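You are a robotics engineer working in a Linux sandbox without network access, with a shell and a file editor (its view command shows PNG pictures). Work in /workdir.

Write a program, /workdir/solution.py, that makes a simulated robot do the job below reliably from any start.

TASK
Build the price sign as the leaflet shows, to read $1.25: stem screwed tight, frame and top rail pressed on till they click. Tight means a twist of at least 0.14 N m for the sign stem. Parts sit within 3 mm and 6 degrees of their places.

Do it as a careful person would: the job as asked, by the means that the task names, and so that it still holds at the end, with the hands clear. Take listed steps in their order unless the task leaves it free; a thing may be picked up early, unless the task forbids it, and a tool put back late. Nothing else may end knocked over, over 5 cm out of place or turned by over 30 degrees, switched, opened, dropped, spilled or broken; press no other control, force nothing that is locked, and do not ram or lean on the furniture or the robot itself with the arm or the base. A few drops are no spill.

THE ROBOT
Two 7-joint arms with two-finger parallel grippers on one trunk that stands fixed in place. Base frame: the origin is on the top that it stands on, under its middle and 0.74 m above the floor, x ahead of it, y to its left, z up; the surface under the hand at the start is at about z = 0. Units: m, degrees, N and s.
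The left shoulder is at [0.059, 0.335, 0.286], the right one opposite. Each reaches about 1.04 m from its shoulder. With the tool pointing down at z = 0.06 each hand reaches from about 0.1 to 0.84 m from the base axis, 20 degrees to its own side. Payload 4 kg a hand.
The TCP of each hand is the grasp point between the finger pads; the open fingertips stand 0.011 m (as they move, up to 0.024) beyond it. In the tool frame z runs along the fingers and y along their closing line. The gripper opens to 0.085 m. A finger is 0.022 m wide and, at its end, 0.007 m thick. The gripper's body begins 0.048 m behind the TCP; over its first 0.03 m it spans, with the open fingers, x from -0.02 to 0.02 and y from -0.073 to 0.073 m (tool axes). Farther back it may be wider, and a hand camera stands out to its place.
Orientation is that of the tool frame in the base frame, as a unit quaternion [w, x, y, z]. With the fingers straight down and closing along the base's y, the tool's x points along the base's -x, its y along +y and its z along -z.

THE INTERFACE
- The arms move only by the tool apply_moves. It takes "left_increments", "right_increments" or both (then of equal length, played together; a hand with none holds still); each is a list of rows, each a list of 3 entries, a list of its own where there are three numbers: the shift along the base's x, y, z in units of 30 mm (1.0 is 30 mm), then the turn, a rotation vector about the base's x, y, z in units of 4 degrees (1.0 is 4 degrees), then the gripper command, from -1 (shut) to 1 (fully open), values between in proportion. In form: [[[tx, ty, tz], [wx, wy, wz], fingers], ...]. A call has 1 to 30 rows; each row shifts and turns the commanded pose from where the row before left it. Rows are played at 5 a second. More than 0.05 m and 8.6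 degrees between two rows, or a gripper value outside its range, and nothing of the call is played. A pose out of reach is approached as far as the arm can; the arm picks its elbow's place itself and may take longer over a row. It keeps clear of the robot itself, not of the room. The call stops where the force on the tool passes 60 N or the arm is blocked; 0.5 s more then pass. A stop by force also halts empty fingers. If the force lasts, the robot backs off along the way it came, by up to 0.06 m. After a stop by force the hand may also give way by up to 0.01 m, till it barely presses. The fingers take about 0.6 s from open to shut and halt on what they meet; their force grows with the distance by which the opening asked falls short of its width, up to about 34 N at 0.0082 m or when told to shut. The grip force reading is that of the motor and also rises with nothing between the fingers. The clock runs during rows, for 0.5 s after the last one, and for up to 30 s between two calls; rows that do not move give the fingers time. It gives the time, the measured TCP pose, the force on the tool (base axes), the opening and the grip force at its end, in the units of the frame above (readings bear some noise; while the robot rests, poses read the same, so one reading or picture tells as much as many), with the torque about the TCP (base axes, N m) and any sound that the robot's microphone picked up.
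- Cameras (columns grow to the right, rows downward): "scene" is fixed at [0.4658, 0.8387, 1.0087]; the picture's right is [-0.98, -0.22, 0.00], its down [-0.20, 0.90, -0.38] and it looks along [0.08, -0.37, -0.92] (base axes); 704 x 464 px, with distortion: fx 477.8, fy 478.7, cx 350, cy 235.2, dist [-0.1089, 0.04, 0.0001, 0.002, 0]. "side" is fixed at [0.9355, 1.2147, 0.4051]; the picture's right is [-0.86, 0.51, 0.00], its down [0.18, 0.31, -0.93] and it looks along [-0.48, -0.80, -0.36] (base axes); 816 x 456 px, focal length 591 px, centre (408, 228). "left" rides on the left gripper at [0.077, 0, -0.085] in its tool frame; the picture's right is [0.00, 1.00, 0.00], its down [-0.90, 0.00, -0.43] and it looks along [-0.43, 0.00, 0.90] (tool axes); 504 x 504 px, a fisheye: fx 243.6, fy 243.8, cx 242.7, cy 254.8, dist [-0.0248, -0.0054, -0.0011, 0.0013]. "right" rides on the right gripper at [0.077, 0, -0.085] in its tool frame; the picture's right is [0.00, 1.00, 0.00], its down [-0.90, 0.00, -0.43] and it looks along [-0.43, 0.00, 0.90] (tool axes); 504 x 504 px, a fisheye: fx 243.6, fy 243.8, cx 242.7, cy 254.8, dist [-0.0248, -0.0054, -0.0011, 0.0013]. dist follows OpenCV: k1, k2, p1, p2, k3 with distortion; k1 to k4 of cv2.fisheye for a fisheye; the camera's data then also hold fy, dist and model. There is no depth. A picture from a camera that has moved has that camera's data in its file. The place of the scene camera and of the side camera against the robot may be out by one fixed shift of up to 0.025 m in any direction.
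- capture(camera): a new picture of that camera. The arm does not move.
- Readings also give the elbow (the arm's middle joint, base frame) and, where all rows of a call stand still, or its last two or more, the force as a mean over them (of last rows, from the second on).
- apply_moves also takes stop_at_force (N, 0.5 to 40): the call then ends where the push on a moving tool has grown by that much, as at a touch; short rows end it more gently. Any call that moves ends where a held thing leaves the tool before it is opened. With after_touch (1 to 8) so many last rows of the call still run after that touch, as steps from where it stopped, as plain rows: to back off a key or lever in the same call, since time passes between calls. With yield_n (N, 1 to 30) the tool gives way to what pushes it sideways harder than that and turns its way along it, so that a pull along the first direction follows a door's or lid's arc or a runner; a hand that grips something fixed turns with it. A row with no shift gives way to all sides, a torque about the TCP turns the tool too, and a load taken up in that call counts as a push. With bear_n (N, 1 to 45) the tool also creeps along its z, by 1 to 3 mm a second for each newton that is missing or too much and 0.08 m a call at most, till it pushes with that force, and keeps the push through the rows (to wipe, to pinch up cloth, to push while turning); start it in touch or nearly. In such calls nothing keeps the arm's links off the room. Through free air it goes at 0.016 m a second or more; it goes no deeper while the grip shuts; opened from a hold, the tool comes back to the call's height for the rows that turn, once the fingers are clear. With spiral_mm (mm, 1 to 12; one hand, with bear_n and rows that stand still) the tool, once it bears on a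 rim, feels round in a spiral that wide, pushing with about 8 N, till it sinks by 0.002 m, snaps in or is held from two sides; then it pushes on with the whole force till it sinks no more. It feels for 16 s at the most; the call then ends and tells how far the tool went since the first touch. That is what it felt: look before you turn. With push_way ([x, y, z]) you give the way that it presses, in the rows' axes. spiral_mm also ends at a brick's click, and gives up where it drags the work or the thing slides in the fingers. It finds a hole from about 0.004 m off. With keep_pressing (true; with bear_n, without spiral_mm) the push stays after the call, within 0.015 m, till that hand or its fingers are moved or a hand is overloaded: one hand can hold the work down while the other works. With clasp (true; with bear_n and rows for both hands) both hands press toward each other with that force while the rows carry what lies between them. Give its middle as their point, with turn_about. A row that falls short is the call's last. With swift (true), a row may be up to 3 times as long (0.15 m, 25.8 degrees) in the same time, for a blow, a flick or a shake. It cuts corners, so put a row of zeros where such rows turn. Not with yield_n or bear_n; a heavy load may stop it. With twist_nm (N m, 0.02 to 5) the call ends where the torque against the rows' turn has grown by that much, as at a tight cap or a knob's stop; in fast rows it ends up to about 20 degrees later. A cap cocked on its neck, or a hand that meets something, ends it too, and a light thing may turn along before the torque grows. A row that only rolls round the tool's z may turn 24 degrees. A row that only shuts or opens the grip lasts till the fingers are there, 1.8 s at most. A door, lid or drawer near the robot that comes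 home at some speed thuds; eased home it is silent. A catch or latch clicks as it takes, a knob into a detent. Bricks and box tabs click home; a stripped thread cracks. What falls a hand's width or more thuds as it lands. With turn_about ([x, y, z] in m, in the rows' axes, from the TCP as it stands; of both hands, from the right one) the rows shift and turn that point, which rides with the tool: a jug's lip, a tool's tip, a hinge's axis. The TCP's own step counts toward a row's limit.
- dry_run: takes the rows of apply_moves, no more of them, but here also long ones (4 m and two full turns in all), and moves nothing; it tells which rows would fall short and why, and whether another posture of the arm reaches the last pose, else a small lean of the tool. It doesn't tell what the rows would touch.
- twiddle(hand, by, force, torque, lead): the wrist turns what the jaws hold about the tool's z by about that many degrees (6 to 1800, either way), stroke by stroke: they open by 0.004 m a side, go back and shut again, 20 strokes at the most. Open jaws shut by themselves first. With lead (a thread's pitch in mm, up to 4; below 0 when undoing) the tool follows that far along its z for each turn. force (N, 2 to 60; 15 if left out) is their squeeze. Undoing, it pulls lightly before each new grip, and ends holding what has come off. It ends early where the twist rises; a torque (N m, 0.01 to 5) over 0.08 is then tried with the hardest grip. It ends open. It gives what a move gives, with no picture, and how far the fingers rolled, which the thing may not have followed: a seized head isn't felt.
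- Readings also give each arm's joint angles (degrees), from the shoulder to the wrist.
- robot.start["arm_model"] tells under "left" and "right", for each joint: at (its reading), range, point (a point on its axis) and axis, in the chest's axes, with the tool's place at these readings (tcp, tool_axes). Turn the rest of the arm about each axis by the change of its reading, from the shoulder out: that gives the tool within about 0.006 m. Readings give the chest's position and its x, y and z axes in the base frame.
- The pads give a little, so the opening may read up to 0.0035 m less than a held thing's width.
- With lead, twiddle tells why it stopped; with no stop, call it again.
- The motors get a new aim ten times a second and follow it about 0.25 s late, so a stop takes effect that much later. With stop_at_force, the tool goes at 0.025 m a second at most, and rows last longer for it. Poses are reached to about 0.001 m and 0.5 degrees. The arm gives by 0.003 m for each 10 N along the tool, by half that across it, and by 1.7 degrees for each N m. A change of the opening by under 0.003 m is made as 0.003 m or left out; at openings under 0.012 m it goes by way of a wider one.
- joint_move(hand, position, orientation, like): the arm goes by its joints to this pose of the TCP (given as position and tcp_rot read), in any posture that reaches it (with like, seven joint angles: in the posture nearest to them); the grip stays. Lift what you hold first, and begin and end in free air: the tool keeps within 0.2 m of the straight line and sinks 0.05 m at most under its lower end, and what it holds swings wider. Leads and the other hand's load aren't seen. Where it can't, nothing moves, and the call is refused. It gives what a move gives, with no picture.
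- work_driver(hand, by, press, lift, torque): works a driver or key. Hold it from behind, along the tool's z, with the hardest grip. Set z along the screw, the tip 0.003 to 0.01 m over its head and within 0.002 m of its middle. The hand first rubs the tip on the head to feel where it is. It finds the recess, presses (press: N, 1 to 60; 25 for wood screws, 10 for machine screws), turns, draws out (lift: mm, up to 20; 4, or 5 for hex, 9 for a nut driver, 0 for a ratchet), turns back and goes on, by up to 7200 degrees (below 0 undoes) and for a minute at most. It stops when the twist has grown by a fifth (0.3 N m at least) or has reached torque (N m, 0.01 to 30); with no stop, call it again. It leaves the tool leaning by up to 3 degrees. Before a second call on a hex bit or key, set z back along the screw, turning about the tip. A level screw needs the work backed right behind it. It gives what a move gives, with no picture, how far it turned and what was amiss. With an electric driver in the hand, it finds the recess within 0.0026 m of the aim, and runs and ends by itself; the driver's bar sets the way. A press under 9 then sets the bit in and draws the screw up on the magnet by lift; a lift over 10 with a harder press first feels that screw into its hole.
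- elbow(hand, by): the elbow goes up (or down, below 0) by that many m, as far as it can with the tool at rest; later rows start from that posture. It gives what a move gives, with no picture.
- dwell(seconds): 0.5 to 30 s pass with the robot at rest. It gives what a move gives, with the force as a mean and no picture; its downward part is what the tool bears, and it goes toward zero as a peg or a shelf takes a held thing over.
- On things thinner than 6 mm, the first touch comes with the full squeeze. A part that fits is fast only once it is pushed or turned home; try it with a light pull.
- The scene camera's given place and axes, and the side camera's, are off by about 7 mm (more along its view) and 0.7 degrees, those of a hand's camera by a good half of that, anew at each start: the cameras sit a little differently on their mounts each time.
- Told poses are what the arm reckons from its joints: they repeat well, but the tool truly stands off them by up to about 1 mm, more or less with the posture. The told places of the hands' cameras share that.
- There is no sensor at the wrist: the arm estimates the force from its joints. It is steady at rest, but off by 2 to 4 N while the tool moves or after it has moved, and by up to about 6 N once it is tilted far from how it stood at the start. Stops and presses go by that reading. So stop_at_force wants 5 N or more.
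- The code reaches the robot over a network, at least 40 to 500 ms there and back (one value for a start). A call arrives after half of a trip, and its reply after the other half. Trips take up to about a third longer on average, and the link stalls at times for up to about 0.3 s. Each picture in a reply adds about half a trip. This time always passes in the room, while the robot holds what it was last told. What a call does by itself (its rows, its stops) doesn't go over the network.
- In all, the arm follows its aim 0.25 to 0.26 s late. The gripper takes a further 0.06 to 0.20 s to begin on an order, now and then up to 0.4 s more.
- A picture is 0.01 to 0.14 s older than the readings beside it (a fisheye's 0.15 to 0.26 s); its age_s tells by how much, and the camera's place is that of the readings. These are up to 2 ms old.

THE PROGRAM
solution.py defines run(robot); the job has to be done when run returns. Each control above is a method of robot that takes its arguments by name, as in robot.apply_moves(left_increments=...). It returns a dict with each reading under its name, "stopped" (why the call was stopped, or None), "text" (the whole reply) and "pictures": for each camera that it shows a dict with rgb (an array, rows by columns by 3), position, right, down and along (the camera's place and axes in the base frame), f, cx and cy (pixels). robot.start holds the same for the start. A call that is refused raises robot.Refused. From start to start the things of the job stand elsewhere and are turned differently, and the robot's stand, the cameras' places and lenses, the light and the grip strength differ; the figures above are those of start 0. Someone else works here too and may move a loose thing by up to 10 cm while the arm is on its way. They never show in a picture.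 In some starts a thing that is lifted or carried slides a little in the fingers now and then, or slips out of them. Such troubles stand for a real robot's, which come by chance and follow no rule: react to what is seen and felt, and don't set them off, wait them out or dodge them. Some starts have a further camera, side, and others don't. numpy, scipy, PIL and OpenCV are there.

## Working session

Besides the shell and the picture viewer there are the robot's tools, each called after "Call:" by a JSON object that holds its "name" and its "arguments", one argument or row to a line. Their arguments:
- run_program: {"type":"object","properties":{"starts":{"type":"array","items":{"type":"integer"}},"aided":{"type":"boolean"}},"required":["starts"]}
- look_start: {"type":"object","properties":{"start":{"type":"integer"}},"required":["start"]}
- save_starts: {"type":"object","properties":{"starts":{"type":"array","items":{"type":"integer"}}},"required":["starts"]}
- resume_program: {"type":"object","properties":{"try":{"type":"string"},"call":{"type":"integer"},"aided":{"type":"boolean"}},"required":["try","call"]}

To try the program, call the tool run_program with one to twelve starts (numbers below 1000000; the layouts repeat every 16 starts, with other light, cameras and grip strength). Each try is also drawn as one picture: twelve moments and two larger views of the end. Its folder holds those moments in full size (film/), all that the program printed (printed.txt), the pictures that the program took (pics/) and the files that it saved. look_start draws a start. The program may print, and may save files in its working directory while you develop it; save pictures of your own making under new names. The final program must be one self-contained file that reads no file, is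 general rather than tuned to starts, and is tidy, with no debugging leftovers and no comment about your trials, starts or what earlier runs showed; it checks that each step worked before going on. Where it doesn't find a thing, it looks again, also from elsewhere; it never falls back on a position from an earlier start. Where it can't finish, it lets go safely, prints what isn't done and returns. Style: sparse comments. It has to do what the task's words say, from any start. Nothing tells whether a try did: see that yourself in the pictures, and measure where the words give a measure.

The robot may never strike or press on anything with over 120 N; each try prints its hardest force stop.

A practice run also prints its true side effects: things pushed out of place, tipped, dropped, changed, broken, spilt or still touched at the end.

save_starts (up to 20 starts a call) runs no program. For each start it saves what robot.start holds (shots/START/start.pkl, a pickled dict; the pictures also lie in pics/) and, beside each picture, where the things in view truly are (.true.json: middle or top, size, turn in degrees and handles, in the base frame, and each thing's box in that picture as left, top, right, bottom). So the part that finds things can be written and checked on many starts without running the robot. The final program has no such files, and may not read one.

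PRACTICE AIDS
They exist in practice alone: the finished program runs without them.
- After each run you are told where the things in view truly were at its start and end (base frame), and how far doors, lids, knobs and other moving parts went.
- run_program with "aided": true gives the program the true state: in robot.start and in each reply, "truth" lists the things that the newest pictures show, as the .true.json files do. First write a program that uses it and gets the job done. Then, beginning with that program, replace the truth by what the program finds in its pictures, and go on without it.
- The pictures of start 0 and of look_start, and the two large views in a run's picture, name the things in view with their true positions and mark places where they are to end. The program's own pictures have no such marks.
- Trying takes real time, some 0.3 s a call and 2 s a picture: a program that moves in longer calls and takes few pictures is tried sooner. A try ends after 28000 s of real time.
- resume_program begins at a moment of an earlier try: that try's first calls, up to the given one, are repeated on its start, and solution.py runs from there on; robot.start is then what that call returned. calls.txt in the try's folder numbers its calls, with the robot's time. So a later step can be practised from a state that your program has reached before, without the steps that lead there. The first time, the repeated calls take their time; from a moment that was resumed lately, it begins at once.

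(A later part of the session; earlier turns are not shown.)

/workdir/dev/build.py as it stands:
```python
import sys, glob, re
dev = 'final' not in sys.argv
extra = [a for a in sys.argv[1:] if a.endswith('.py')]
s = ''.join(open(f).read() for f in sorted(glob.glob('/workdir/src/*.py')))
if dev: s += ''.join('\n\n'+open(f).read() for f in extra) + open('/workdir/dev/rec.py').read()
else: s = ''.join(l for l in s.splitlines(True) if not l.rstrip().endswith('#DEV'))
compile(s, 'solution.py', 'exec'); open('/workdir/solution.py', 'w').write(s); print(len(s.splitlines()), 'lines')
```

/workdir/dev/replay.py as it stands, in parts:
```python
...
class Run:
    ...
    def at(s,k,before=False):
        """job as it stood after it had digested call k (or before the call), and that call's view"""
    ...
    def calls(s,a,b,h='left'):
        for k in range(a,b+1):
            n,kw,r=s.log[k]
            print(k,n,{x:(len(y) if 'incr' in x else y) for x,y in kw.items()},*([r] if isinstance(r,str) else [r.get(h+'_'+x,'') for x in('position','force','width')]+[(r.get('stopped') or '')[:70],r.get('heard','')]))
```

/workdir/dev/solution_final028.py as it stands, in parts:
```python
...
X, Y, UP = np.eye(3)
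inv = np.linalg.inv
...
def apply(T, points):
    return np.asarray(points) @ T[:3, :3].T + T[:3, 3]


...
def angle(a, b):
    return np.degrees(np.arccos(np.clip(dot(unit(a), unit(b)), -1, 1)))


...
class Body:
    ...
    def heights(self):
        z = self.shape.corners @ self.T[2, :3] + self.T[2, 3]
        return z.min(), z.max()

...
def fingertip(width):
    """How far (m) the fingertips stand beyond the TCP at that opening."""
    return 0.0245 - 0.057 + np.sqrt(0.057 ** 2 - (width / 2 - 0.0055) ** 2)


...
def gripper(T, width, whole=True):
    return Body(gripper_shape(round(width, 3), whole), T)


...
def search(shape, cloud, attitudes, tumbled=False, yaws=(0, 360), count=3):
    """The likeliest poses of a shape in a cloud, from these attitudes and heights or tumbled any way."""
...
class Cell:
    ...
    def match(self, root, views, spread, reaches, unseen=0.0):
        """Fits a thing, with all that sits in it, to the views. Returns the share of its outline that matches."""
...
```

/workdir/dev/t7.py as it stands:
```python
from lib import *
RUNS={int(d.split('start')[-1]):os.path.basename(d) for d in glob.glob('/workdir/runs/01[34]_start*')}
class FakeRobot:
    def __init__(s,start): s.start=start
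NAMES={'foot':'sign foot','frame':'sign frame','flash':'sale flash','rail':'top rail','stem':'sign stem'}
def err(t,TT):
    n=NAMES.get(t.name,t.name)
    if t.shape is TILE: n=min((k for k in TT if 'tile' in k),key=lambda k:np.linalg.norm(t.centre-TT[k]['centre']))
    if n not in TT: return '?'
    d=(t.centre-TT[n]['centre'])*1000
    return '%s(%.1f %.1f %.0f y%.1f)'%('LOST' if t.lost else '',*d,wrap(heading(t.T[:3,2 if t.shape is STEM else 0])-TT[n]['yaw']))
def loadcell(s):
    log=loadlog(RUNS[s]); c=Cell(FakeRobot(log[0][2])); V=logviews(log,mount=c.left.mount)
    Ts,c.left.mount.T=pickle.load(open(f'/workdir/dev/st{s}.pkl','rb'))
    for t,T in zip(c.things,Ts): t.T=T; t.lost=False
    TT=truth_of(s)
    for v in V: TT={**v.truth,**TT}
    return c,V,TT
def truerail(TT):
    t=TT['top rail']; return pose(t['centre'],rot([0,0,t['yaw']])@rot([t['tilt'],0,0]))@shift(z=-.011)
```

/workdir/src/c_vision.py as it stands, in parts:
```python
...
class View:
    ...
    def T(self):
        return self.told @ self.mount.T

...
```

Call:
{"name": "run_program", "arguments": {
  "starts": [512,513,515,517,519,522,523,525],
  "aided": true
}}

```text
start 512: the program ran to its end; ended at 1200 s after 487 calls; force stops 0; side effects: none; picture: runs/030_start512/film.png
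truly, at the start (base frame, m): sign foot middle [0.603, 0.432, 0.016], turned 150.0 degrees; sale flash middle [0.745, 0.639, 0.044], turned -129.0 degrees; dollar tile middle [0.444, 0.249, 0.038], turned -137.0 degrees; numeral one tile middle [0.544, 0.247, 0.038], turned -137.0 degrees; numeral two tile middle [0.492, 0.198, 0.038], turned -137.0 degrees; numeral five tile middle [0.449, 0.349, 0.038], turned -137.0 degrees; sign stem middle [0.471, 0.576, 0.012], turned 78.0 degrees; sign frame middle [0.778, 0.56, 0.059], turned -129.0 degrees; top rail middle [0.633, 0.716, 0.008], turned -96.0 degrees; numeral nine tile middle [0.396, 0.3, 0.038], turned -137.0 degrees; numeral seven tile middle [0.497, 0.298, 0.038], turned -137.0 degrees; numeral block middle [0.47, 0.273, 0.01], turned -137.0 degrees; fitting block middle [0.747, 0.586, 0.01], turned -129.0 degrees; orange t-shirt middle [0.089, 0.135, 0.035], its own corners (two of the hem, then the upper outer ends) [[0.007, 0.193, 0.002], [0.052, 0.114, 0.001], [0.088, 0.036, 0.001], [0.12, 0.222, 0.001]], the middle of its top edge [0.185, 0.094, 0.01], 22% lying open
truly, at the end (base frame, m): sign foot middle [0.604, 0.432, 0.016], turned 149.0 degrees; sale flash middle [0.603, 0.432, 0.22], turned -136.0 degrees; dollar tile middle [0.652, 0.479, 0.136], turned -136.0 degrees; numeral one tile middle [0.62, 0.448, 0.136], turned -136.0 degrees; numeral two tile middle [0.588, 0.417, 0.136], turned -136.0 degrees; numeral five tile middle [0.555, 0.385, 0.136], turned -136.0 degrees; sign stem middle [0.604, 0.432, 0.056], turned -37.0 degrees; sign frame middle [0.604, 0.432, 0.129], turned -136.0 degrees; top rail middle [0.604, 0.432, 0.185], turned 44.0 degrees; orange t-shirt middle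 [0.089, 0.135, 0.035], its own corners (two of the hem, then the upper outer ends) [[0.007, 0.193, 0.002], [0.052, 0.114, 0.001], [0.088, 0.036, 0.001], [0.12, 0.222, 0.001]], the middle of its top edge [0.185, 0.094, 0.01], 22% lying open; numeral nine tile middle [0.396, 0.3, 0.038], turned -137.0 degrees; numeral seven tile middle [0.497, 0.298, 0.038], turned -137.0 degrees; numeral block middle [0.47, 0.273, 0.01], turned -137.0 degrees
Trouble: the stem slipped out of the fingers
Trouble: the stem is not where it was seen
Trouble: the rail slipped out of the fingers
Trouble: the flash slipped out of the fingers
The sign is built.
REAL 2474 s, CPU 151 s, SIM 1200 s

start 513: the program ran to its end; ended at 1228 s after 553 calls; force stops 0; side effects: none; picture: runs/030_start513/film.png
truly, at the start (base frame, m): sign foot middle [0.619, 0.431, 0.016], turned -151.0 degrees; sale flash middle [0.791, 0.645, 0.044], turned -145.0 degrees; dollar tile middle [0.399, 0.307, 0.038], turned -143.0 degrees; numeral one tile middle [0.498, 0.294, 0.038], turned -143.0 degrees; numeral two tile middle [0.441, 0.251, 0.038], turned -143.0 degrees; numeral five tile middle [0.415, 0.406, 0.038], turned -143.0 degrees; sign stem middle [0.696, 0.687, 0.012], turned 74.0 degrees; sign frame middle [0.802, 0.561, 0.059], turned -145.0 degrees; top rail middle [0.586, 0.705, 0.008], turned 25.0 degrees; numeral nine tile middle [0.357, 0.363, 0.038], turned -143.0 degrees; numeral seven tile middle [0.456, 0.35, 0.038], turned -143.0 degrees; numeral block middle [0.428, 0.328, 0.01], turned -143.0 degrees; orange t-shirt middle [0.089, 0.135, 0.035], its own corners (two of the hem, then the upper outer ends) [[0.007, 0.193, 0.002], [0.052, 0.114,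 0.001], [0.088, 0.036, 0.001], [0.12, 0.222, 0.001]], the middle of its top edge [0.185, 0.094, 0.01], 22% lying open
truly, at the end (base frame, m): sign foot middle [0.619, 0.431, 0.016], turned -151.0 degrees; sale flash middle [0.619, 0.431, 0.22], turned -135.0 degrees; dollar tile middle [0.667, 0.478, 0.136], turned -135.0 degrees; numeral one tile middle [0.634, 0.447, 0.136], turned -135.0 degrees; numeral two tile middle [0.604, 0.415, 0.136], turned -135.0 degrees; numeral five tile middle [0.57, 0.383, 0.136], turned -135.0 degrees; sign stem middle [0.619, 0.431, 0.056], turned -74.0 degrees; sign frame middle [0.619, 0.431, 0.129], turned -135.0 degrees; top rail middle [0.619, 0.431, 0.185], turned 45.0 degrees; numeral nine tile middle [0.357, 0.363, 0.038], turned -143.0 degrees; numeral seven tile middle [0.456, 0.35, 0.038], turned -143.0 degrees; orange t-shirt middle [0.089, 0.135, 0.035], its own corners (two of the hem, then the upper outer ends) [[0.007, 0.193, 0.002], [0.052, 0.114, 0.001], [0.088, 0.036, 0.001], [0.12, 0.222, 0.001]], the middle of its top edge [0.185, 0.094, 0.01], 22% lying open; numeral block middle [0.428, 0.328, 0.01], turned -143.0 degrees
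Trouble: the stem slipped out of the fingers
Trouble: the stem slipped out of the fingers
Trouble: the fingers missed the stem
Trouble: the frame slipped out of the fingers
Trouble: the tile $ slipped out of the fingers
Trouble: the flash slipped out of the fingers
The sign is built.
REAL 2566 s, CPU 178 s, SIM 1228 s

start 515: the program ran to its end; ended at 976 s after 429 calls; force stops 0; side effects: none; picture: runs/030_start515/film.png
truly, at the start (base frame, m): sign foot middle [0.559, 0.481, 0.016], turned -34.0 degrees; sale flash middle [0.762, 0.647, 0.044], turned -159.0 degrees; dollar tile middle [0.405, 0.277, 0.038], turned -130.0 degrees; numeral one tile middle [0.505, 0.287, 0.038], turned -130.0 degrees; numeral two tile middle [0.458, 0.232, 0.038], turned -130.0 degrees; numeral five tile middle [0.398, 0.377, 0.038], turned -130.0 degrees; sign stem middle [0.584, 0.313, 0.012], turned -53.0 degrees; sign frame middle [0.752, 0.562, 0.059], turned -159.0 degrees; top rail middle [0.599, 0.687, 0.008], turned 35.0 degrees; numeral seven tile middle [0.452, 0.332, 0.038], turned -130.0 degrees; numeral nine tile middle [0.352, 0.323, 0.038], turned -130.0 degrees; numeral block middle [0.428, 0.305, 0.01], turned -130.0 degrees; orange t-shirt middle [0.089, 0.135, 0.035], its own corners (two of the hem, then the upper outer ends) [[0.007, 0.193, 0.002], [0.052, 0.114, 0.001], [0.088, 0.036, 0.001], [0.12, 0.222, 0.001]], the middle of its top edge [0.185, 0.094, 0.01], 22% lying open
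truly, at the end (base frame, m): sign foot middle [0.559, 0.481, 0.016], turned -35.0 degrees; sale flash middle [0.559, 0.481, 0.22], turned -134.0 degrees; dollar tile middle [0.606, 0.529, 0.136], turned -135.0 degrees; numeral one tile middle [0.575, 0.497, 0.136], turned -135.0 degrees; numeral two tile middle [0.544, 0.466, 0.136], turned -135.0 degrees; numeral five tile middle [0.511, 0.434, 0.136], turned -135.0 degrees; sign stem middle [0.559, 0.481, 0.056], turned 13.0 degrees; sign frame middle [0.559, 0.481, 0.129], turned -135.0 degrees; top rail middle [0.559, 0.481, 0.185], turned 45.0 degrees; orange t-shirt middle [0.089, 0.135, 0.035], its own corners (two of the hem, then the upper outer ends) [[0.007, 0.193, 0.002], [0.052, 0.114, 0.001], [0.088, 0.036, 0.001], [0.12, 0.222, 0.001]], the middle of its top edge [0.185, 0.094, 0.01], 22% lying open; numeral seven tile middle [0.452, 0.332, 0.038], turned -130.0 degrees; numeral nine tile middle [0.352, 0.323, 0.038], turned -130.0 degrees; numeral block middle [0.428, 0.305, 0.01], turned -130.0 degrees
Trouble: the stem slipped out of the fingers
Trouble: the tile 1. slipped out of the fingers
The sign is built.
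REAL 1940 s, CPU 112 s, SIM 976 s

start 517: the program ran to its end; ended at 1334 s after 581 calls; force stops 0; side effects: none; picture: runs/030_start517/film.png
truly, at the start (base frame, m): sign foot middle [0.59, 0.445, 0.016], turned -64.0 degrees; sale flash middle [0.78, 0.645, 0.044], turned -159.0 degrees; dollar tile middle [0.364, 0.362, 0.038], turned -150.0 degrees; numeral one tile middle [0.461, 0.337, 0.038], turned -150.0 degrees; numeral two tile middle [0.398, 0.301, 0.038], turned -150.0 degrees; numeral five tile middle [0.391, 0.459, 0.038], turned -150.0 degrees; sign stem middle [0.505, 0.266, 0.012], turned -112.0 degrees; sign frame middle [0.769, 0.561, 0.059], turned -159.0 degrees; top rail middle [0.567, 0.65, 0.008], turned -107.0 degrees; numeral seven tile middle [0.426, 0.398, 0.038], turned -150.0 degrees; numeral nine tile middle [0.329, 0.423, 0.038], turned -150.0 degrees; numeral block middle [0.395, 0.38, 0.01], turned -150.0 degrees; fitting block middle [0.755, 0.598, 0.01], turned -159.0 degrees; orange t-shirt middle [0.089, 0.135, 0.035], its own corners (two of the hem, then the upper outer ends) [[0.007, 0.193, 0.002], [0.052, 0.114, 0.001], [0.088, 0.036, 0.001], [0.12, 0.222, 0.001]], the middle of its top edge [0.185, 0.094, 0.01], 22% lying open; leaflet middle [0.763, 0.284, 0.133], turned -135.0 degrees
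truly, at the end (base frame, m): sign foot middle [0.59, 0.445, 0.016], turned -67.0 degrees; sale flash middle [0.59, 0.445, 0.22], turned 45.0 degrees; dollar tile middle [0.637, 0.493, 0.136], turned -135.0 degrees; numeral one tile middle [0.606, 0.461, 0.136], turned -135.0 degrees; numeral two tile middle [0.574, 0.43, 0.136], turned -135.0 degrees; numeral five tile middle [0.542, 0.397, 0.136], turned -135.0 degrees; sign stem middle [0.59, 0.445, 0.056], turned 116.0 degrees; sign frame middle [0.59, 0.445, 0.129], turned -135.0 degrees; top rail middle [0.59, 0.445, 0.185], turned 45.0 degrees; numeral nine tile middle [0.329, 0.423, 0.038], turned -150.0 degrees; numeral seven tile middle [0.426, 0.398, 0.038], turned -150.0 degrees; numeral block middle [0.395, 0.38, 0.01], turned -150.0 degrees; orange t-shirt middle [0.089, 0.135, 0.035], its own corners (two of the hem, then the upper outer ends) [[0.007, 0.193, 0.002], [0.052, 0.114, 0.001], [0.088, 0.036, 0.001], [0.12, 0.222, 0.001]], the middle of its top edge [0.185, 0.094, 0.01], 22% lying open
Trouble: the stem is not where it was seen
Trouble: the frame slipped out of the fingers
Trouble: the rail slipped out of the fingers
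Trouble: the flash slipped out of the fingers
Trouble: the flash slipped out of the fingers
Trouble: the fingers missed the flash
Trouble: the fingers missed the flash
The sign is built.
REAL 2628 s, CPU 192 s, SIM 1334 s

start 519: the program ran to its end; ended at 1279 s after 538 calls; force stops 0; side effects: none; picture: runs/030_start519/film.png
truly, at the start (base frame, m): sign foot middle [0.478, 0.561, 0.016], turned -74.0 degrees; sale flash middle [0.685, 0.57, 0.044], turned -123.0 degrees; dollar tile middle [0.394, 0.327, 0.038], turned -159.0 degrees; numeral one tile middle [0.486, 0.287, 0.038], turned -159.0 degrees; numeral two tile middle [0.419, 0.261, 0.038], turned -159.0 degrees; numeral five tile middle [0.436, 0.418, 0.038], turned -159.0 degrees; sign stem middle [0.627, 0.365, 0.012], turned 147.0 degrees; sign frame middle [0.727, 0.496, 0.059], turned -123.0 degrees; top rail middle [0.671, 0.729, 0.008], turned -165.0 degrees; numeral nine tile middle [0.369, 0.392, 0.038], turned -159.0 degrees; numeral seven tile middle [0.461, 0.352, 0.038], turned -159.0 degrees; numeral block middle [0.428, 0.34, 0.01], turned -159.0 degrees; fitting block middle [0.693, 0.517, 0.01], turned -123.0 degrees; orange t-shirt middle [0.089, 0.135, 0.035], its own corners (two of the hem, then the upper outer ends) [[0.007, 0.193, 0.002], [0.052, 0.114, 0.001], [0.088, 0.036, 0.001], [0.12, 0.222, 0.001]], the middle of its top edge [0.185, 0.094, 0.01], 22% lying open; leaflet middle [0.743, 0.253, 0.133], turned -135.0 degrees
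truly, at the end (base frame, m): sign foot middle [0.478, 0.561, 0.016], turned -75.0 degrees; sale flash middle [0.479, 0.561, 0.22], turned -135.0 degrees; dollar tile middle [0.525, 0.609, 0.136], turned -135.0 degrees; numeral one tile middle [0.494, 0.577, 0.136], turned -134.0 degrees; numeral two tile middle [0.463, 0.546, 0.136], turned -135.0 degrees; numeral five tile middle [0.431, 0.513, 0.136], turned -135.0 degrees; sign stem middle [0.478, 0.561, 0.056], turned 68.0 degrees; sign frame middle [0.478, 0.561, 0.129], turned -135.0 degrees; top rail middle [0.478, 0.561, 0.185], turned 45.0 degrees; numeral nine tile middle [0.369, 0.392, 0.038], turned -159.0 degrees; numeral seven tile middle [0.461, 0.352, 0.038], turned -159.0 degrees; orange t-shirt middle [0.089, 0.135, 0.035], its own corners (two of the hem, then the upper outer ends) [[0.007, 0.193, 0.002], [0.052, 0.114, 0.001], [0.088, 0.036, 0.001], [0.12, 0.222, 0.001]], the middle of its top edge [0.185, 0.094, 0.01], 22% lying open; numeral block middle [0.428, 0.34, 0.01], turned -159.0 degrees; fitting block middle [0.693, 0.517, 0.01], turned -123.0 degrees
Trouble: the stem is not where it was seen
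Trouble: the tile 2 slipped out of the fingers
Trouble: the tile 5 slipped out of the fingers
Trouble: the tile 5 slipped out of the fingers
Trouble: the rail slipped out of the fingers
Trouble: the left arm was stopped on its way (practice drop)
The sign is built.
REAL 2581 s, CPU 170 s, SIM 1279 s

start 522: the program ran to its end; ended at 1126 s after 458 calls; force stops 0; side effects: none; picture: runs/030_start522/film.png
truly, at the start (base frame, m): sign foot middle [0.493, 0.545, 0.016], turned 15.0 degrees; sale flash middle [0.74, 0.677, 0.044], turned -128.0 degrees; dollar tile middle [0.392, 0.316, 0.038], turned -140.0 degrees; numeral one tile middle [0.492, 0.308, 0.038], turned -140.0 degrees; numeral two tile middle [0.437, 0.262, 0.038], turned -140.0 degrees; numeral five tile middle [0.403, 0.416, 0.038], turned -140.0 degrees; sign stem middle [0.601, 0.41, 0.012], turned 90.0 degrees; sign frame middle [0.775, 0.599, 0.059], turned -128.0 degrees; top rail middle [0.633, 0.734, 0.008], turned -109.0 degrees; numeral nine tile middle [0.347, 0.37, 0.038], turned -140.0 degrees; numeral seven tile middle [0.447, 0.362, 0.038], turned -140.0 degrees; numeral block middle [0.42, 0.339, 0.01], turned -140.0 degrees; orange t-shirt middle [0.089, 0.135, 0.035], its own corners (two of the hem, then the upper outer ends) [[0.007, 0.193, 0.002], [0.052, 0.114, 0.001], [0.088, 0.036, 0.001], [0.12, 0.222, 0.001]], the middle of its top edge [0.185, 0.094, 0.01], 22% lying open
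truly, at the end (base frame, m): sign foot middle [0.493, 0.545, 0.016], turned 12.0 degrees; sale flash middle [0.493, 0.545, 0.22], turned -135.0 degrees; dollar tile middle [0.541, 0.592, 0.136], turned -136.0 degrees; numeral one tile middle [0.509, 0.56, 0.136], turned -135.0 degrees; numeral two tile middle [0.477, 0.529, 0.136], turned -135.0 degrees; numeral five tile middle [0.445, 0.497, 0.136], turned -135.0 degrees; sign stem middle [0.493, 0.545, 0.056], turned 124.0 degrees; sign frame middle [0.493, 0.545, 0.129], turned -135.0 degrees; top rail middle [0.493, 0.545, 0.185], turned 45.0 degrees; numeral nine tile middle [0.346, 0.371, 0.038], turned -140.0 degrees; numeral seven tile middle [0.446, 0.363, 0.038], turned -140.0 degrees; orange t-shirt middle [0.089, 0.135, 0.035], its own corners (two of the hem, then the upper outer ends) [[0.007, 0.193, 0.002], [0.052, 0.114, 0.001], [0.088, 0.036, 0.001], [0.12, 0.222, 0.001]], the middle of its top edge [0.185, 0.094, 0.01], 22% lying open; numeral block middle [0.419, 0.34, 0.01], turned -140.0 degrees
Trouble: the stem is not tight
Trouble: the rail slipped out of the fingers
Trouble: the rail slipped out of the fingers
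Trouble: the left arm was stopped on its way (practice drop)
The sign is built.
REAL 2254 s, CPU 134 s, SIM 1126 s

start 523: the program ran to its end; ended at 1217 s after 431 calls; force stops 0; side effects: none; picture: runs/030_start523/film.png
truly, at the start (base frame, m): sign foot middle [0.607, 0.432, 0.016], turned -158.0 degrees; sale flash middle [0.78, 0.625, 0.044], turned -131.0 degrees; dollar tile middle [0.366, 0.355, 0.038], turned -141.0 degrees; numeral one tile middle [0.466, 0.346, 0.038], turned -141.0 degrees; numeral two tile middle [0.41, 0.3, 0.038], turned -141.0 degrees; numeral five tile middle [0.378, 0.455, 0.038], turned -141.0 degrees; sign stem middle [0.488, 0.597, 0.012], turned -109.0 degrees; sign frame middle [0.81, 0.545, 0.059], turned -131.0 degrees; top rail middle [0.66, 0.73, 0.008], turned -173.0 degrees; numeral seven tile middle [0.422, 0.4, 0.038], turned -141.0 degrees; orange t-shirt middle [0.089, 0.135, 0.035], its own corners (two of the hem, then the upper outer ends) [[0.007, 0.193, 0.002], [0.052, 0.114, 0.001], [0.088, 0.036, 0.001], [0.12, 0.222, 0.001]], the middle of its top edge [0.185, 0.094, 0.01], 22% lying open; numeral nine tile middle [0.322, 0.409, 0.038], turned -141.0 degrees; numeral block middle [0.394, 0.377, 0.01], turned -141.0 degrees
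truly, at the end (base frame, m): sign foot middle [0.607, 0.433, 0.016], turned -162.0 degrees; sale flash middle [0.78, 0.625, 0.044], turned -131.0 degrees; dollar tile middle [0.654, 0.481, 0.136], turned -135.0 degrees; numeral one tile middle [0.623, 0.449, 0.136], turned -134.0 degrees; numeral two tile middle [0.696, 0.101, 0.004], turned -47.0 degrees; numeral five tile middle [0.378, 0.455, 0.038], turned -141.0 degrees; sign stem middle [0.607, 0.433, 0.056], turned 115.0 degrees; sign frame middle [0.607, 0.433, 0.129], turned -135.0 degrees; top rail middle [0.66, 0.73, 0.008], turned -173.0 degrees; numeral nine tile middle [0.321, 0.41, 0.038], turned -141.0 degrees; numeral seven tile middle [0.421, 0.401, 0.038], turned -141.0 degrees; numeral block middle [0.393, 0.378, 0.01], turned -141.0 degrees; orange t-shirt middle [0.089, 0.135, 0.035], its own corners (two of the hem, then the upper outer ends) [[0.007, 0.193, 0.002], [0.052, 0.114, 0.001], [0.088, 0.036, 0.001], [0.12, 0.222, 0.001]], the middle of its top edge [0.185, 0.094, 0.01], 22% lying open
Trouble: the stem is not tight
Trouble: the tile 2 slipped out of the fingers
Trouble: the tile 2 slipped out of the fingers
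Trouble: the tile 2 slipped out of the fingers
Trouble: the tile 2 can't be got at where it is
Trouble: the tile 2 can't be got at where it is
Trouble: the tile 2 can't be got at where it is
Trouble: the tile 2 can't be got at where it is
Trouble: the tile 2 can't be got at where it is
Trouble: the left arm did not reach its aim
Trouble: the tile 2 can't be got at where it is
Trouble: the tile 2 can't be got at where it is
Trouble: the tile 2 can't be got at where it is
Trouble: the tile 2 can't be got at where it is
Trouble: the tile 2 can't be got at where it is
Trouble: the left arm did not reach its aim
Trouble: the left arm did not reach its aim
Not done: put tile 2 in; put tile 5 in; press the rail on; put the flash in
REAL 2374 s, CPU 194 s, SIM 1217 s

start 525: the program ran to its end; ended at 1083 s after 451 calls; force stops 0; side effects: none; picture: runs/030_start525/film.png
truly, at the start (base frame, m): sign foot middle [0.561, 0.463, 0.016], turned 50.0 degrees; sale flash middle [0.741, 0.632, 0.044], turned -128.0 degrees; dollar tile middle [0.434, 0.282, 0.038], turned -145.0 degrees; numeral one tile middle [0.533, 0.265, 0.038], turned -145.0 degrees; numeral two tile middle [0.473, 0.224, 0.038], turned -145.0 degrees; numeral five tile middle [0.453, 0.381, 0.038], turned -145.0 degrees; sign stem middle [0.528, 0.63, 0.012], turned -134.0 degrees; sign frame middle [0.776, 0.555, 0.059], turned -128.0 degrees; top rail middle [0.641, 0.747, 0.008], turned -159.0 degrees; numeral nine tile middle [0.394, 0.34, 0.038], turned -145.0 degrees; numeral seven tile middle [0.493, 0.323, 0.038], turned -145.0 degrees; numeral block middle [0.463, 0.302, 0.01], turned -145.0 degrees; fitting block middle [0.744, 0.579, 0.01], turned -128.0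 degrees; orange t-shirt middle [0.089, 0.135, 0.035], its own corners (two of the hem, then the upper outer ends) [[0.007, 0.193, 0.002], [0.052, 0.114, 0.001], [0.088, 0.036, 0.001], [0.12, 0.222, 0.001]], the middle of its top edge [0.185, 0.094, 0.01], 22% lying open
truly, at the end (base frame, m): sign foot middle [0.561, 0.463, 0.016], turned 49.0 degrees; sale flash middle [0.561, 0.464, 0.22], turned -135.0 degrees; dollar tile middle [0.609, 0.512, 0.136], turned -135.0 degrees; numeral one tile middle [0.578, 0.48, 0.136], turned -135.0 degrees; numeral two tile middle [0.545, 0.447, 0.136], turned -135.0 degrees; numeral five tile middle [0.514, 0.416, 0.136], turned -135.0 degrees; sign stem middle [0.561, 0.463, 0.056], turned -62.0 degrees; sign frame middle [0.561, 0.463, 0.129], turned -135.0 degrees; top rail middle [0.561, 0.463, 0.185], turned 45.0 degrees; numeral nine tile middle [0.394, 0.34, 0.038], turned -146.0 degrees; orange t-shirt middle [0.089, 0.135, 0.035], its own corners (two of the hem, then the upper outer ends) [[0.007, 0.193, 0.002], [0.052, 0.114, 0.001], [0.088, 0.036, 0.001], [0.12, 0.222, 0.001]], the middle of its top edge [0.185, 0.094, 0.01], 22% lying open; numeral seven tile middle [0.493, 0.323, 0.038], turned -146.0 degrees; numeral block middle [0.463, 0.302, 0.01], turned -146.0 degrees
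Trouble: the stem slipped out of the fingers
Trouble: the flash slipped out of the fingers
Trouble: the flash slipped out of the fingers
The sign is built.
REAL 2162 s, CPU 142 s, SIM 1082 s
```

```bash
cd /workdir; python dev/build.py final; md5sum solution.py dev/solution_final028.py; grep -h "TROUBLE" runs/030_*/notes.txt | sed 's/^#[0-9]* TROUBLE foot: //; s/ ERR.*//' | sort | uniq -c | sort -rn; grep -c DROP runs/030_*/notes.txt
```

```text
1934 lines
5a2ddc911ebf015b980a200e9ad8d498  solution.py
5a2ddc911ebf015b980a200e9ad8d498  dev/solution_final028.py
     10 the tile 2 can't be got at where it is
      6 the flash slipped out of the fingers
      5 the stem slipped out of the fingers
      5 the rail slipped out of the fingers
      4 the tile 2 slipped out of the fingers
      3 the stem is not where it was seen
      3 the left arm did not reach its aim
      2 the tile 5 slipped out of the fingers
      2 the stem is not tight
      2 the left arm was stopped on its way (practice drop)
      2 the frame slipped out of the fingers
      2 the fingers missed the flash
      1 the tile 1. slipped out of the fingers
      1 the tile $ slipped out of the fingers
      1 the fingers missed the stem
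runs/030_start512/notes.txt:3
runs/030_start513/notes.txt:3
runs/030_start515/notes.txt:1
runs/030_start517/notes.txt:4
runs/030_start519/notes.txt:3
runs/030_start522/notes.txt:2
runs/030_start523/notes.txt:1
runs/030_start525/notes.txt:3
```

```bash
cd /workdir; md5sum solution.py; grep -v candidate runs/030_start523/notes.txt | awk '/DROP/{f=1} f' | cut -c1-150 | head -70
```

```text
5a2ddc911ebf015b980a200e9ad8d498  solution.py
#217 DROP tile 2: 0.52 0.39 0.30 ERR 1.0 0.3 64.9 y0.0
#217 TROUBLE foot: the tile 2 slipped out of the fingers ERR 0.6 -0.3 0.0 y-19.7
#229 located tile 2: 1.74 ERR 0.1 1.0 0.0 y0.2
#240 located tile 2: 1.52 ERR 0.4 0.5 0.9 y0.1
#240 read tile 2: 2 0.23 0.09 0.04 ERR 0.4 0.5 0.9 y0.1
#244 follow tile 2: 0.87 -0.31 -0.54 0.22 0.30 -0.18 0.62 ERR 0.2 0.9 0.2 y-0.1
#247 grip tile 2: 66.10 -0.44 0.04 0.55 -0.37 0.18 0.15
#247 lift tile 2: 0.00 0.00 65.00 ERR 0.2 0.9 0.2 y-0.1
#248 TROUBLE foot: the tile 2 slipped out of the fingers ERR 0.1 0.4 0.0 y-19.6
#258 UNWIND left foot: -115.70 30.80 -63.50 104.60 -16.40 56.50 8.50 ERR 0.1 0.4 0.0 y-19.6
#262 located tile 2: 1.78 ERR 0.4 1.2 0.0 y0.2
#273 located tile 2: 1.49 ERR 0.0 0.5 0.0 y0.4
#273 read tile 2: 2 0.06 0.05 0.04 ERR 0.0 0.5 0.0 y0.4
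#276 follow tile 2: 0.96 0.12 0.00 0.04 -0.00 -0.54 0.00 ERR -0.0 0.7 0.0 y-0.2
#279 grip tile 2: 66.10 -1.13 0.25 0.49 -0.08 0.37 0.06
#279 lift tile 2: 0.00 0.00 65.00 ERR -0.0 0.7 0.0 y-0.2
#283 TROUBLE foot: the tile 2 slipped out of the fingers ERR 0.1 0.2 0.0 y-19.6
#294 located tile 2: 1.47 ERR 1.4 -2.1 -2.0 y-2.5
#300 located tile 2: 1.49 ERR 0.6 0.1 -0.1 y-0.2
#300 read tile 2: 2 0.94 0.93 0.93 ERR 0.6 0.1 -0.1 y-0.2
#300 TROUBLE foot: the tile 2 can't be got at where it is ERR -0.0 0.1 0.0 y-19.5
#309 UNWIND left foot: -115.20 71.80 -119.00 97.60 -135.90 -79.70 143.40 ERR -0.0 0.1 0.0 y-19.5
#319 located tile 2: 1.48 ERR 1.5 -0.7 -2.0 y-1.2
#319 read tile 2: 2 0.94 0.90 0.90 ERR 1.5 -0.7 -2.0 y-1.2
#319 TROUBLE foot: the tile 2 can't be got at where it is ERR 0.2 -0.3 0.0 y-19.7
#325 located tile 2: 1.54 ERR 1.5 -0.5 -2.0 y-1.2
#325 read tile 2: 2 0.93 0.91 0.90 ERR 1.5 -0.5 -2.0 y-1.2
#325 TROUBLE foot: the tile 2 can't be got at where it is ERR 0.2 -0.3 0.0 y-19.7
#341 located tile 2: 1.47 ERR 0.6 0.4 1.7 y0.2
#341 read tile 2: 2 0.93 0.92 0.92 ERR 0.6 0.4 1.7 y0.2
#341 TROUBLE foot: the tile 2 can't be got at where it is ERR -0.1 -0.1 0.0 y-19.6
#347 located tile 2: 1.44 ERR 1.6 0.1 -2.0 y-1.3
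#347 read tile 2: 2 0.92 0.92 0.91 ERR 1.6 0.1 -2.0 y-1.3
#347 TROUBLE foot: the tile 2 can't be got at where it is ERR -0.1 -0.1 0.0 y-19.6
#355 TROUBLE foot: the left arm did not reach its aim ERR -0.1 -0.1 0.0 y-19.6
#367 located tile 2: 1.53 ERR 1.5 -0.7 -2.0 y-1.2
#367 read tile 2: 2 0.94 0.92 0.90 ERR 1.5 -0.7 -2.0 y-1.2
#367 TROUBLE foot: the tile 2 can't be got at where it is ERR -0.1 -0.1 0.0 y-19.6
#383 located tile 2: 1.42 ERR 0.9 -0.4 -2.0 y-1.4
#383 read tile 2: 2 0.94 0.92 0.91 ERR 0.9 -0.4 -2.0 y-1.4
#383 TROUBLE foot: the tile 2 can't be got at where it is ERR -0.3 -0.2 0.0 y-19.8
#394 located tile 2: 1.51 ERR 1.5 -0.4 -2.0 y-1.1
#394 read tile 2: 2 0.94 0.92 0.91 ERR 1.5 -0.4 -2.0 y-1.1
#394 TROUBLE foot: the tile 2 can't be got at where it is ERR -0.3 -0.2 0.0 y-19.8
#410 located tile 2: 1.45 ERR 1.1 -0.4 -2.0 y-1.4
#410 read tile 2: 2 0.94 0.93 0.92 ERR 1.1 -0.4 -2.0 y-1.4
#410 TROUBLE foot: the tile 2 can't be got at where it is ERR -0.0 -0.3 0.0 y-19.6
#419 located tile 2: 1.54 ERR 1.2 -0.4 -2.0 y-1.1
#419 read tile 2: 2 0.94 0.92 0.91 ERR 1.2 -0.4 -2.0 y-1.1
#419 TROUBLE foot: the tile 2 can't be got at where it is ERR -0.0 -0.3 0.0 y-19.6
#423 TROUBLE foot: the left arm did not reach its aim ERR -0.0 -0.3 0.0 y-19.6
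#429 TROUBLE foot: the left arm did not reach its aim ERR -0.0 -0.3 0.0 y-19.6
```

View /workdir/runs/030_start523/film.png

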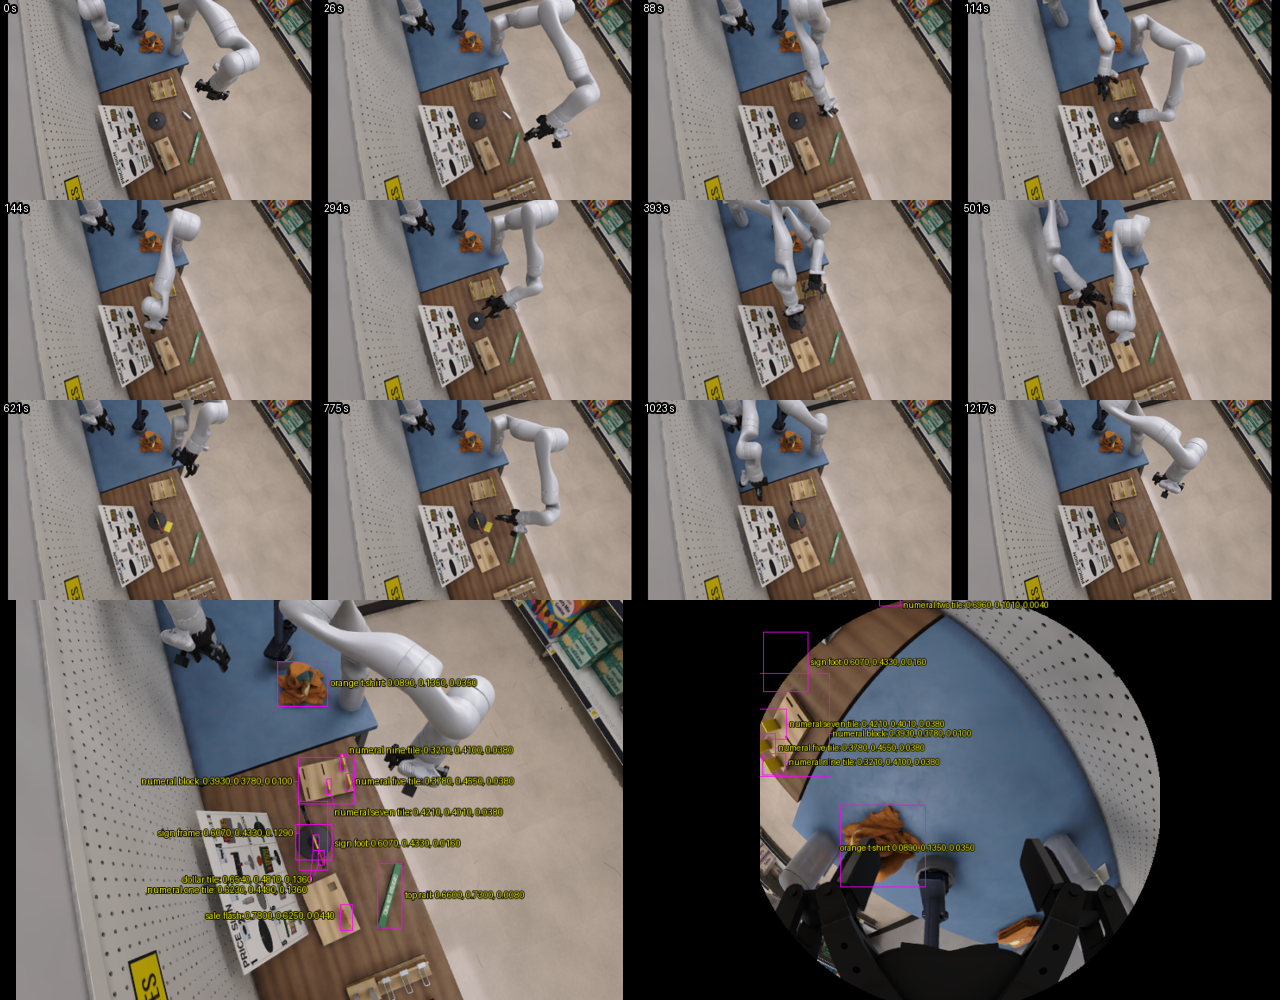

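```bash
cd /workdir/dev; export OMP_NUM_THREADS=1; cat > t50.py <<'E'
from replay import *
import re
R=Run('030_start523'); R.calls(245,249); R.calls(277,284)
for k in (247,279):
    j,_=R.at(k,True); t=next(t for t in j.tiles if t.label=='2'); D=inv(t.T)@j.left.T
    print(k,'tile',t.centre*1000,np.array(t.heights)*1000,t.askew,'n',t.T[:3,1],'in tile',D[:3,3]*1000,D[:3,2],'lowest',gripper(j.left.T,.066).heights[0]*1000,gripper(j.left.T,.076).heights[0]*1000)
print('wide grips on flat things: outcome')
for d in sorted(glob.glob('/workdir/runs/0[123]*_start*/notes.txt')):
    L=[l for l in open(d) if 'candidate' not in l]
    for i,l in enumerate(L):
        m=re.match(r'#(\d+) grip (tile \S+|flash): ([\d.]+)',l)
        if m and float(m[3])>20:
            nxt=next((x for x in L[i+1:] if re.search(r' (grip|TROUBLE|DROP|aim) ',x)),'')
            print(d.split('/')[-2],m[1],m[2],m[3],'->',re.sub(r' ERR.*','',nxt.strip())[:70])
E
python t50.py
```

```text
245 apply_moves {'left_increments': 2} [0.61, 0.5391, 0.0793] [0.7, 0.9, 0.2] 0.0764  
246 apply_moves {'left_increments': 15, 'stop_at_force': 10} [0.6095, 0.5233, 0.0177] [0.4, 0.9, 0.9] 0.0764  
247 apply_moves {'left_increments': 1} [0.6102, 0.5237, 0.0198] [1.1, 0.1, 4.5] 0.0661  
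248 apply_moves {'left_increments': 6} [0.6094, 0.5236, 0.0367] [1.0, 0.6, 0.6] 0.0 stopped in row 6 (left hand): the held thing left the tool; the comman 
249 apply_moves {'left_increments': 21} [0.3666, 0.3826, 0.3627] [1.4, 0.6, 0.1] 0.0  
277 apply_moves {'left_increments': 2} [0.6111, 0.5384, 0.0781] [1.7, 1.3, 1.6] 0.0764  
278 apply_moves {'left_increments': 15, 'stop_at_force': 10} [0.6106, 0.5223, 0.018] [0.5, 2.0, 1.7] 0.0764  
279 apply_moves {'left_increments': 1} [0.6111, 0.523, 0.0198] [1.2, 1.9, 4.7] 0.0661  
280 apply_moves {'left_increments': 6} [0.6105, 0.5228, 0.0384] [1.0, 2.0, -0.1] 0.0661  
281 apply_moves {'left_increments': 5} [0.6108, 0.5229, 0.083] [1.0, 1.5, 0.6] 0.0661  
282 apply_moves {'right_increments': 1} [0.6107, 0.5229, 0.0827] [0.9, 1.5, 0.6] 0.0661  
283 apply_moves {'left_increments': 29} [0.434, 0.324, 0.3068] [3.1, 2.9, 1.3] 0.0144 stopped in row 23 (left hand): the held thing left the tool; the comma thud
284 apply_moves {'left_increments': 15} [0.3677, 0.3813, 0.3639] [-0.2, 1.2, 0.7] 0.0  
247 tile [610.17 519.91   2.21] [-0.31  4.73] True n [ 0.01 -0.01  1.  ] in tile [-3.94 17.56 32.96] [ 0.26 -0.97 -0.01] lowest 0.058673319053532264 3.046518956760252
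279 tile [610.96 519.7    2.  ] [0. 4.] False n [-0. -0.  1.] in tile [-3.29 17.8  32.75] [ 0.25 -0.97 -0.  ] lowest 0.09127837936686103 3.083085466133867
wide grips on flat things: outcome
021_start13 290 tile 5 40.00 -> #314 grip tile 5: 0.00 0.62 0.03 -3.34 -0.02 0.22 -0.03
021_start13 340 tile 5 66.00 -> #353 aim tile 5: 0.93 -0.38 0.70 0.00 -0.00 -0.28
027_start304 259 tile 1. 40.00 -> #271 grip tile 1.: 4.00 -0.93 -0.47 -0.43 0.08 -0.07 -0.11
027_start304 420 tile 2 40.00 -> #452 grip tile 2: 4.00 0.45 0.34 -0.16 0.15 -0.04 0.00
027_start306 256 tile $ 39.90 -> #279 grip tile $: 3.90 -0.52 0.34 0.11 -0.01 0.33 -0.23
027_start306 520 flash 24.00 -> #532 grip flash: 2.70 -0.23 -0.29 -0.05 -0.34 -0.17 0.24
027_start308 322 tile 5 66.00 -> #345 grip tile 5: 40.00 0.14 -0.65 0.39 -0.03 0.25 0.09
027_start308 345 tile 5 40.00 -> #362 aim tile 5: 0.13 -0.50 0.01 -0.10 0.09 -0.04
027_start310 506 flash 23.90 -> #520 grip flash: 2.90 0.52 0.09 -0.34 -0.03 -0.19 0.15
027_start311 304 tile $ 40.00 -> #314 grip tile $: 3.80 -0.61 0.23 -0.42 -0.04 0.06 -0.02
027_start311 663 flash 24.00 -> #687 grip flash: 0.00 2.57 0.88 -11.17 -0.25 0.68 0.19
027_start311 715 flash 24.00 -> #720 DROP flash: 0.70 0.69 0.14
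027_start311 745 flash 24.00 -> #758 grip flash: 2.90 0.35 0.12 0.67 0.01 -0.25 0.30
027_start314 271 tile $ 66.00 -> #275 TROUBLE foot: the tile $ slipped out of the fingers
027_start314 316 tile $ 66.00 -> #339 grip tile $: 4.00 0.60 -0.40 -0.34 0.03 0.14 0.29
027_start315 297 tile 2 39.90 -> #320 grip tile 2: 39.90 1.00 0.18 0.82 -0.16 0.00 0.20
027_start315 320 tile 2 39.90 -> #336 aim tile 2: 0.07 -0.64 -0.18 0.11 -0.05 0.04
030_start517 480 flash 28.10 -> #483 TROUBLE foot: the fingers missed the flash
030_start517 519 flash 72.90 -> #531 grip flash: 24.10 -0.38 0.50 0.43 -0.09 -0.05 0.09
030_start517 531 flash 24.10 -> #545 grip flash: 2.60 -0.42 0.63 0.48 0.38 -0.08 0.05
030_start519 313 tile 5 40.00 -> #317 TROUBLE foot: the tile 5 slipped out of the fingers
030_start519 351 tile 5 40.00 -> #376 grip tile 5: 40.00 0.49 0.62 0.63 0.10 -0.15 0.08
030_start519 376 tile 5 40.00 -> #393 aim tile 5: 0.53 0.02 0.06 -0.11 -0.04 0.06
030_start523 247 tile 2 66.10 -> #248 TROUBLE foot: the tile 2 slipped out of the fingers
030_start523 279 tile 2 66.10 -> #283 TROUBLE foot: the tile 2 slipped out of the fingers
```

```bash
cd /workdir/dev; export OMP_NUM_THREADS=1; cat > t51.py <<'E'
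from replay import *
C=[('021_start13',290,'ok'),('021_start13',340,'ok'),('027_start304',259,'ok'),('027_start304',420,'ok'),('027_start306',256,'ok'),('027_start308',322,'ok'),('027_start311',304,'ok'),('027_start314',271,'SLIP'),('027_start314',316,'ok'),('027_start315',297,'ok'),('030_start519',313,'SLIP'),('030_start519',351,'ok'),('030_start523',247,'SLIP'),('030_start523',279,'SLIP')]
for run,k,o in C:
    R=Run(run); j,_=R.at(k,True); T=j.left.T; t=min(j.tiles,key=lambda t:np.linalg.norm(t.centre-T[:3,3])); w=R.log[k][2]['left_width']; D=inv(t.T)@T
    tip=apply(D,UP*fingertip(w))*1000
    print(run,k,o,'w %.0f'%(w*1000),'tilt %.0f'%min(angle(D[:3,2],Y),angle(D[:3,2],-Y)),'tip in tile',tip,'heights',np.array(t.heights)*1000,'lowest %.1f'%(gripper(T,w).heights[0]*1000),'Fz after',R.log[k][2]['left_force'][2])
Run('027_start314').calls(271,275); Run('030_start519').calls(313,317)
E
python t51.py; cd ..; grep -A8 " drag " runs/0*/notes.txt | grep -E " (drag|grip|TROUBLE) " | cut -c6-140; grep -c "slipped" runs/02[5689]_*/printed.txt | grep -v ":0" | tr '\n' ' '; echo; cat runs/02[5689]_*/printed.txt | grep slipped | sort | uniq -c
```

```text
021_start13 290 ok w 40 tilt 45 tip in tile [ 0.32 -5.56 33.17] heights [ 4.64 70.81] lowest 29.5 Fz after 3.0
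021_start13 340 ok w 66 tilt 0 tip in tile [-0.15  1.23 32.85] heights [-0.  4.] lowest 0.7 Fz after 5.2
027_start304 259 ok w 4 tilt 90 tip in tile [ 5.78 -0.05 13.28] heights [255.49 298.95] lowest 263.4 Fz after -1.8
027_start304 420 ok w 40 tilt 20 tip in tile [ 0.88 -1.73 52.96] heights [-0.  4.] lowest -0.2 Fz after 0.0
027_start306 256 ok w 40 tilt 20 tip in tile [-0.68  1.74 12.44] heights [19. 23.] lowest 19.0 Fz after 1.6
027_start308 322 ok w 66 tilt 45 tip in tile [ 0.35 -5.39 33.06] heights [-0.34 25.61] lowest 14.8 Fz after -0.6
027_start311 304 ok w 4 tilt 90 tip in tile [ 0.57 -0.21 41.88] heights [175.26 227.94] lowest 201.1 Fz after 1.1
027_start314 271 SLIP w 66 tilt 30 tip in tile [-9.15  3.52 32.27] heights [-0.  4.] lowest -0.1 Fz after -0.3
027_start314 316 ok w 66 tilt 15 tip in tile [-0.94  0.66 33.25] heights [0. 4.] lowest -0.2 Fz after 1.5
027_start315 297 ok w 40 tilt 20 tip in tile [ 0.92 -1.69 32.5 ] heights [ 0.66 31.95] lowest 4.0 Fz after 3.7
030_start519 313 SLIP w 40 tilt 20 tip in tile [-0.65  1.92 52.9 ] heights [-0.84 23.32] lowest 1.8 Fz after 1.6
030_start519 351 ok w 40 tilt 20 tip in tile [ 0.01 -1.94 52.34] heights [-0.  4.] lowest 0.1 Fz after 3.6
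030_start523 247 SLIP w 66 tilt 15 tip in tile [ 0.51  0.74 32.84] heights [-0.31  4.73] lowest 0.1 Fz after 4.5
030_start523 279 SLIP w 66 tilt 15 tip in tile [ 1.1   0.96 32.73] heights [0. 4.] lowest 0.1 Fz after 4.7
271 apply_moves {'left_increments': 1} [0.7195, 0.7824, 0.0206] [0.6, 0.5, -0.3] 0.066  
272 apply_moves {'left_increments': 7} [0.7198, 0.7829, 0.0411] [0.1, -1.2, -3.3] 0.066  
273 apply_moves {'left_increments': 5} [0.7192, 0.7831, 0.0855] [0.8, 0.8, -2.3] 0.066  
274 apply_moves {'right_increments': 1} [0.7192, 0.783, 0.0851] [0.9, 0.8, -2.3] 0.066  
275 apply_moves {'left_increments': 29} [0.6834, 0.7579, 0.2041] [1.3, 0.4, -2.5] 0.0 stopped in row 5 (left hand): the held thing left the tool; the comman thud
313 apply_moves {'left_increments': 1} [0.4108, 0.5474, 0.0352] [-0.7, -1.0, 1.6] 0.04  
314 apply_moves {'left_increments': 3} [0.4105, 0.5475, 0.0421] [0.4, -0.7, 0.9] 0.04  
315 apply_moves {'left_increments': 8} [0.3715, 0.6148, 0.0621] [0.3, -0.5, 2.2] 0.04  
316 apply_moves {'right_increments': 1} [0.3716, 0.6146, 0.0621] [0.4, -0.6, 2.3] 0.04  
317 apply_moves {'left_increments': 29} [0.3015, 0.4586, 0.2157] [-0.3, -2.1, 0.0] 0.0 stopped in row 27 (left hand): the held thing left the tool; the comma thud
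027_start310/notes.txt:#463 drag flash: -69.28 40.00 0.00 0.00 0.00 -1.00 ERR 0.3 1.4 -0.9 y0.2
027_start310/notes.txt:#482 drag flash: -69.28 40.00 0.00 0.00 0.00 -1.00 ERR -0.5 1.0 -0.5 y-0.4
027_start314/notes.txt:#250 drag tile $: 15.00 25.98 0.00 0.37 0.21 -0.91 ERR 0.6 -0.5 0.0 y-0.3
027_start314/notes.txt:#293 drag tile $: -7.76 28.98 0.00 0.37 0.21 -0.91 ERR 0.3 -0.1 0.0 y0.1
runs/025_start100/printed.txt:1 runs/025_start102/printed.txt:2 runs/025_start105/printed.txt:3 runs/025_start107/printed.txt:2 runs/025_start108/printed.txt:2 runs/025_start109/printed.txt:1 runs/026_start112/printed.txt:1 runs/026_start113/printed.txt:3 runs/026_start219/printed.txt:1 runs/026_start221/printed.txt:1 runs/028_start406/printed.txt:1 runs/029_start422/printed.txt:2 
      3 Trouble: the flash slipped out of the fingers
      2 Trouble: the rail slipped out of the fingers
      7 Trouble: the stem slipped out of the fingers
      2 Trouble: the tile $ slipped out of the fingers
      2 Trouble: the tile 1. slipped out of the fingers
      3 Trouble: the tile 2 slipped out of the fingers
      1 Trouble: the tile 5 slipped out of the fingers
```

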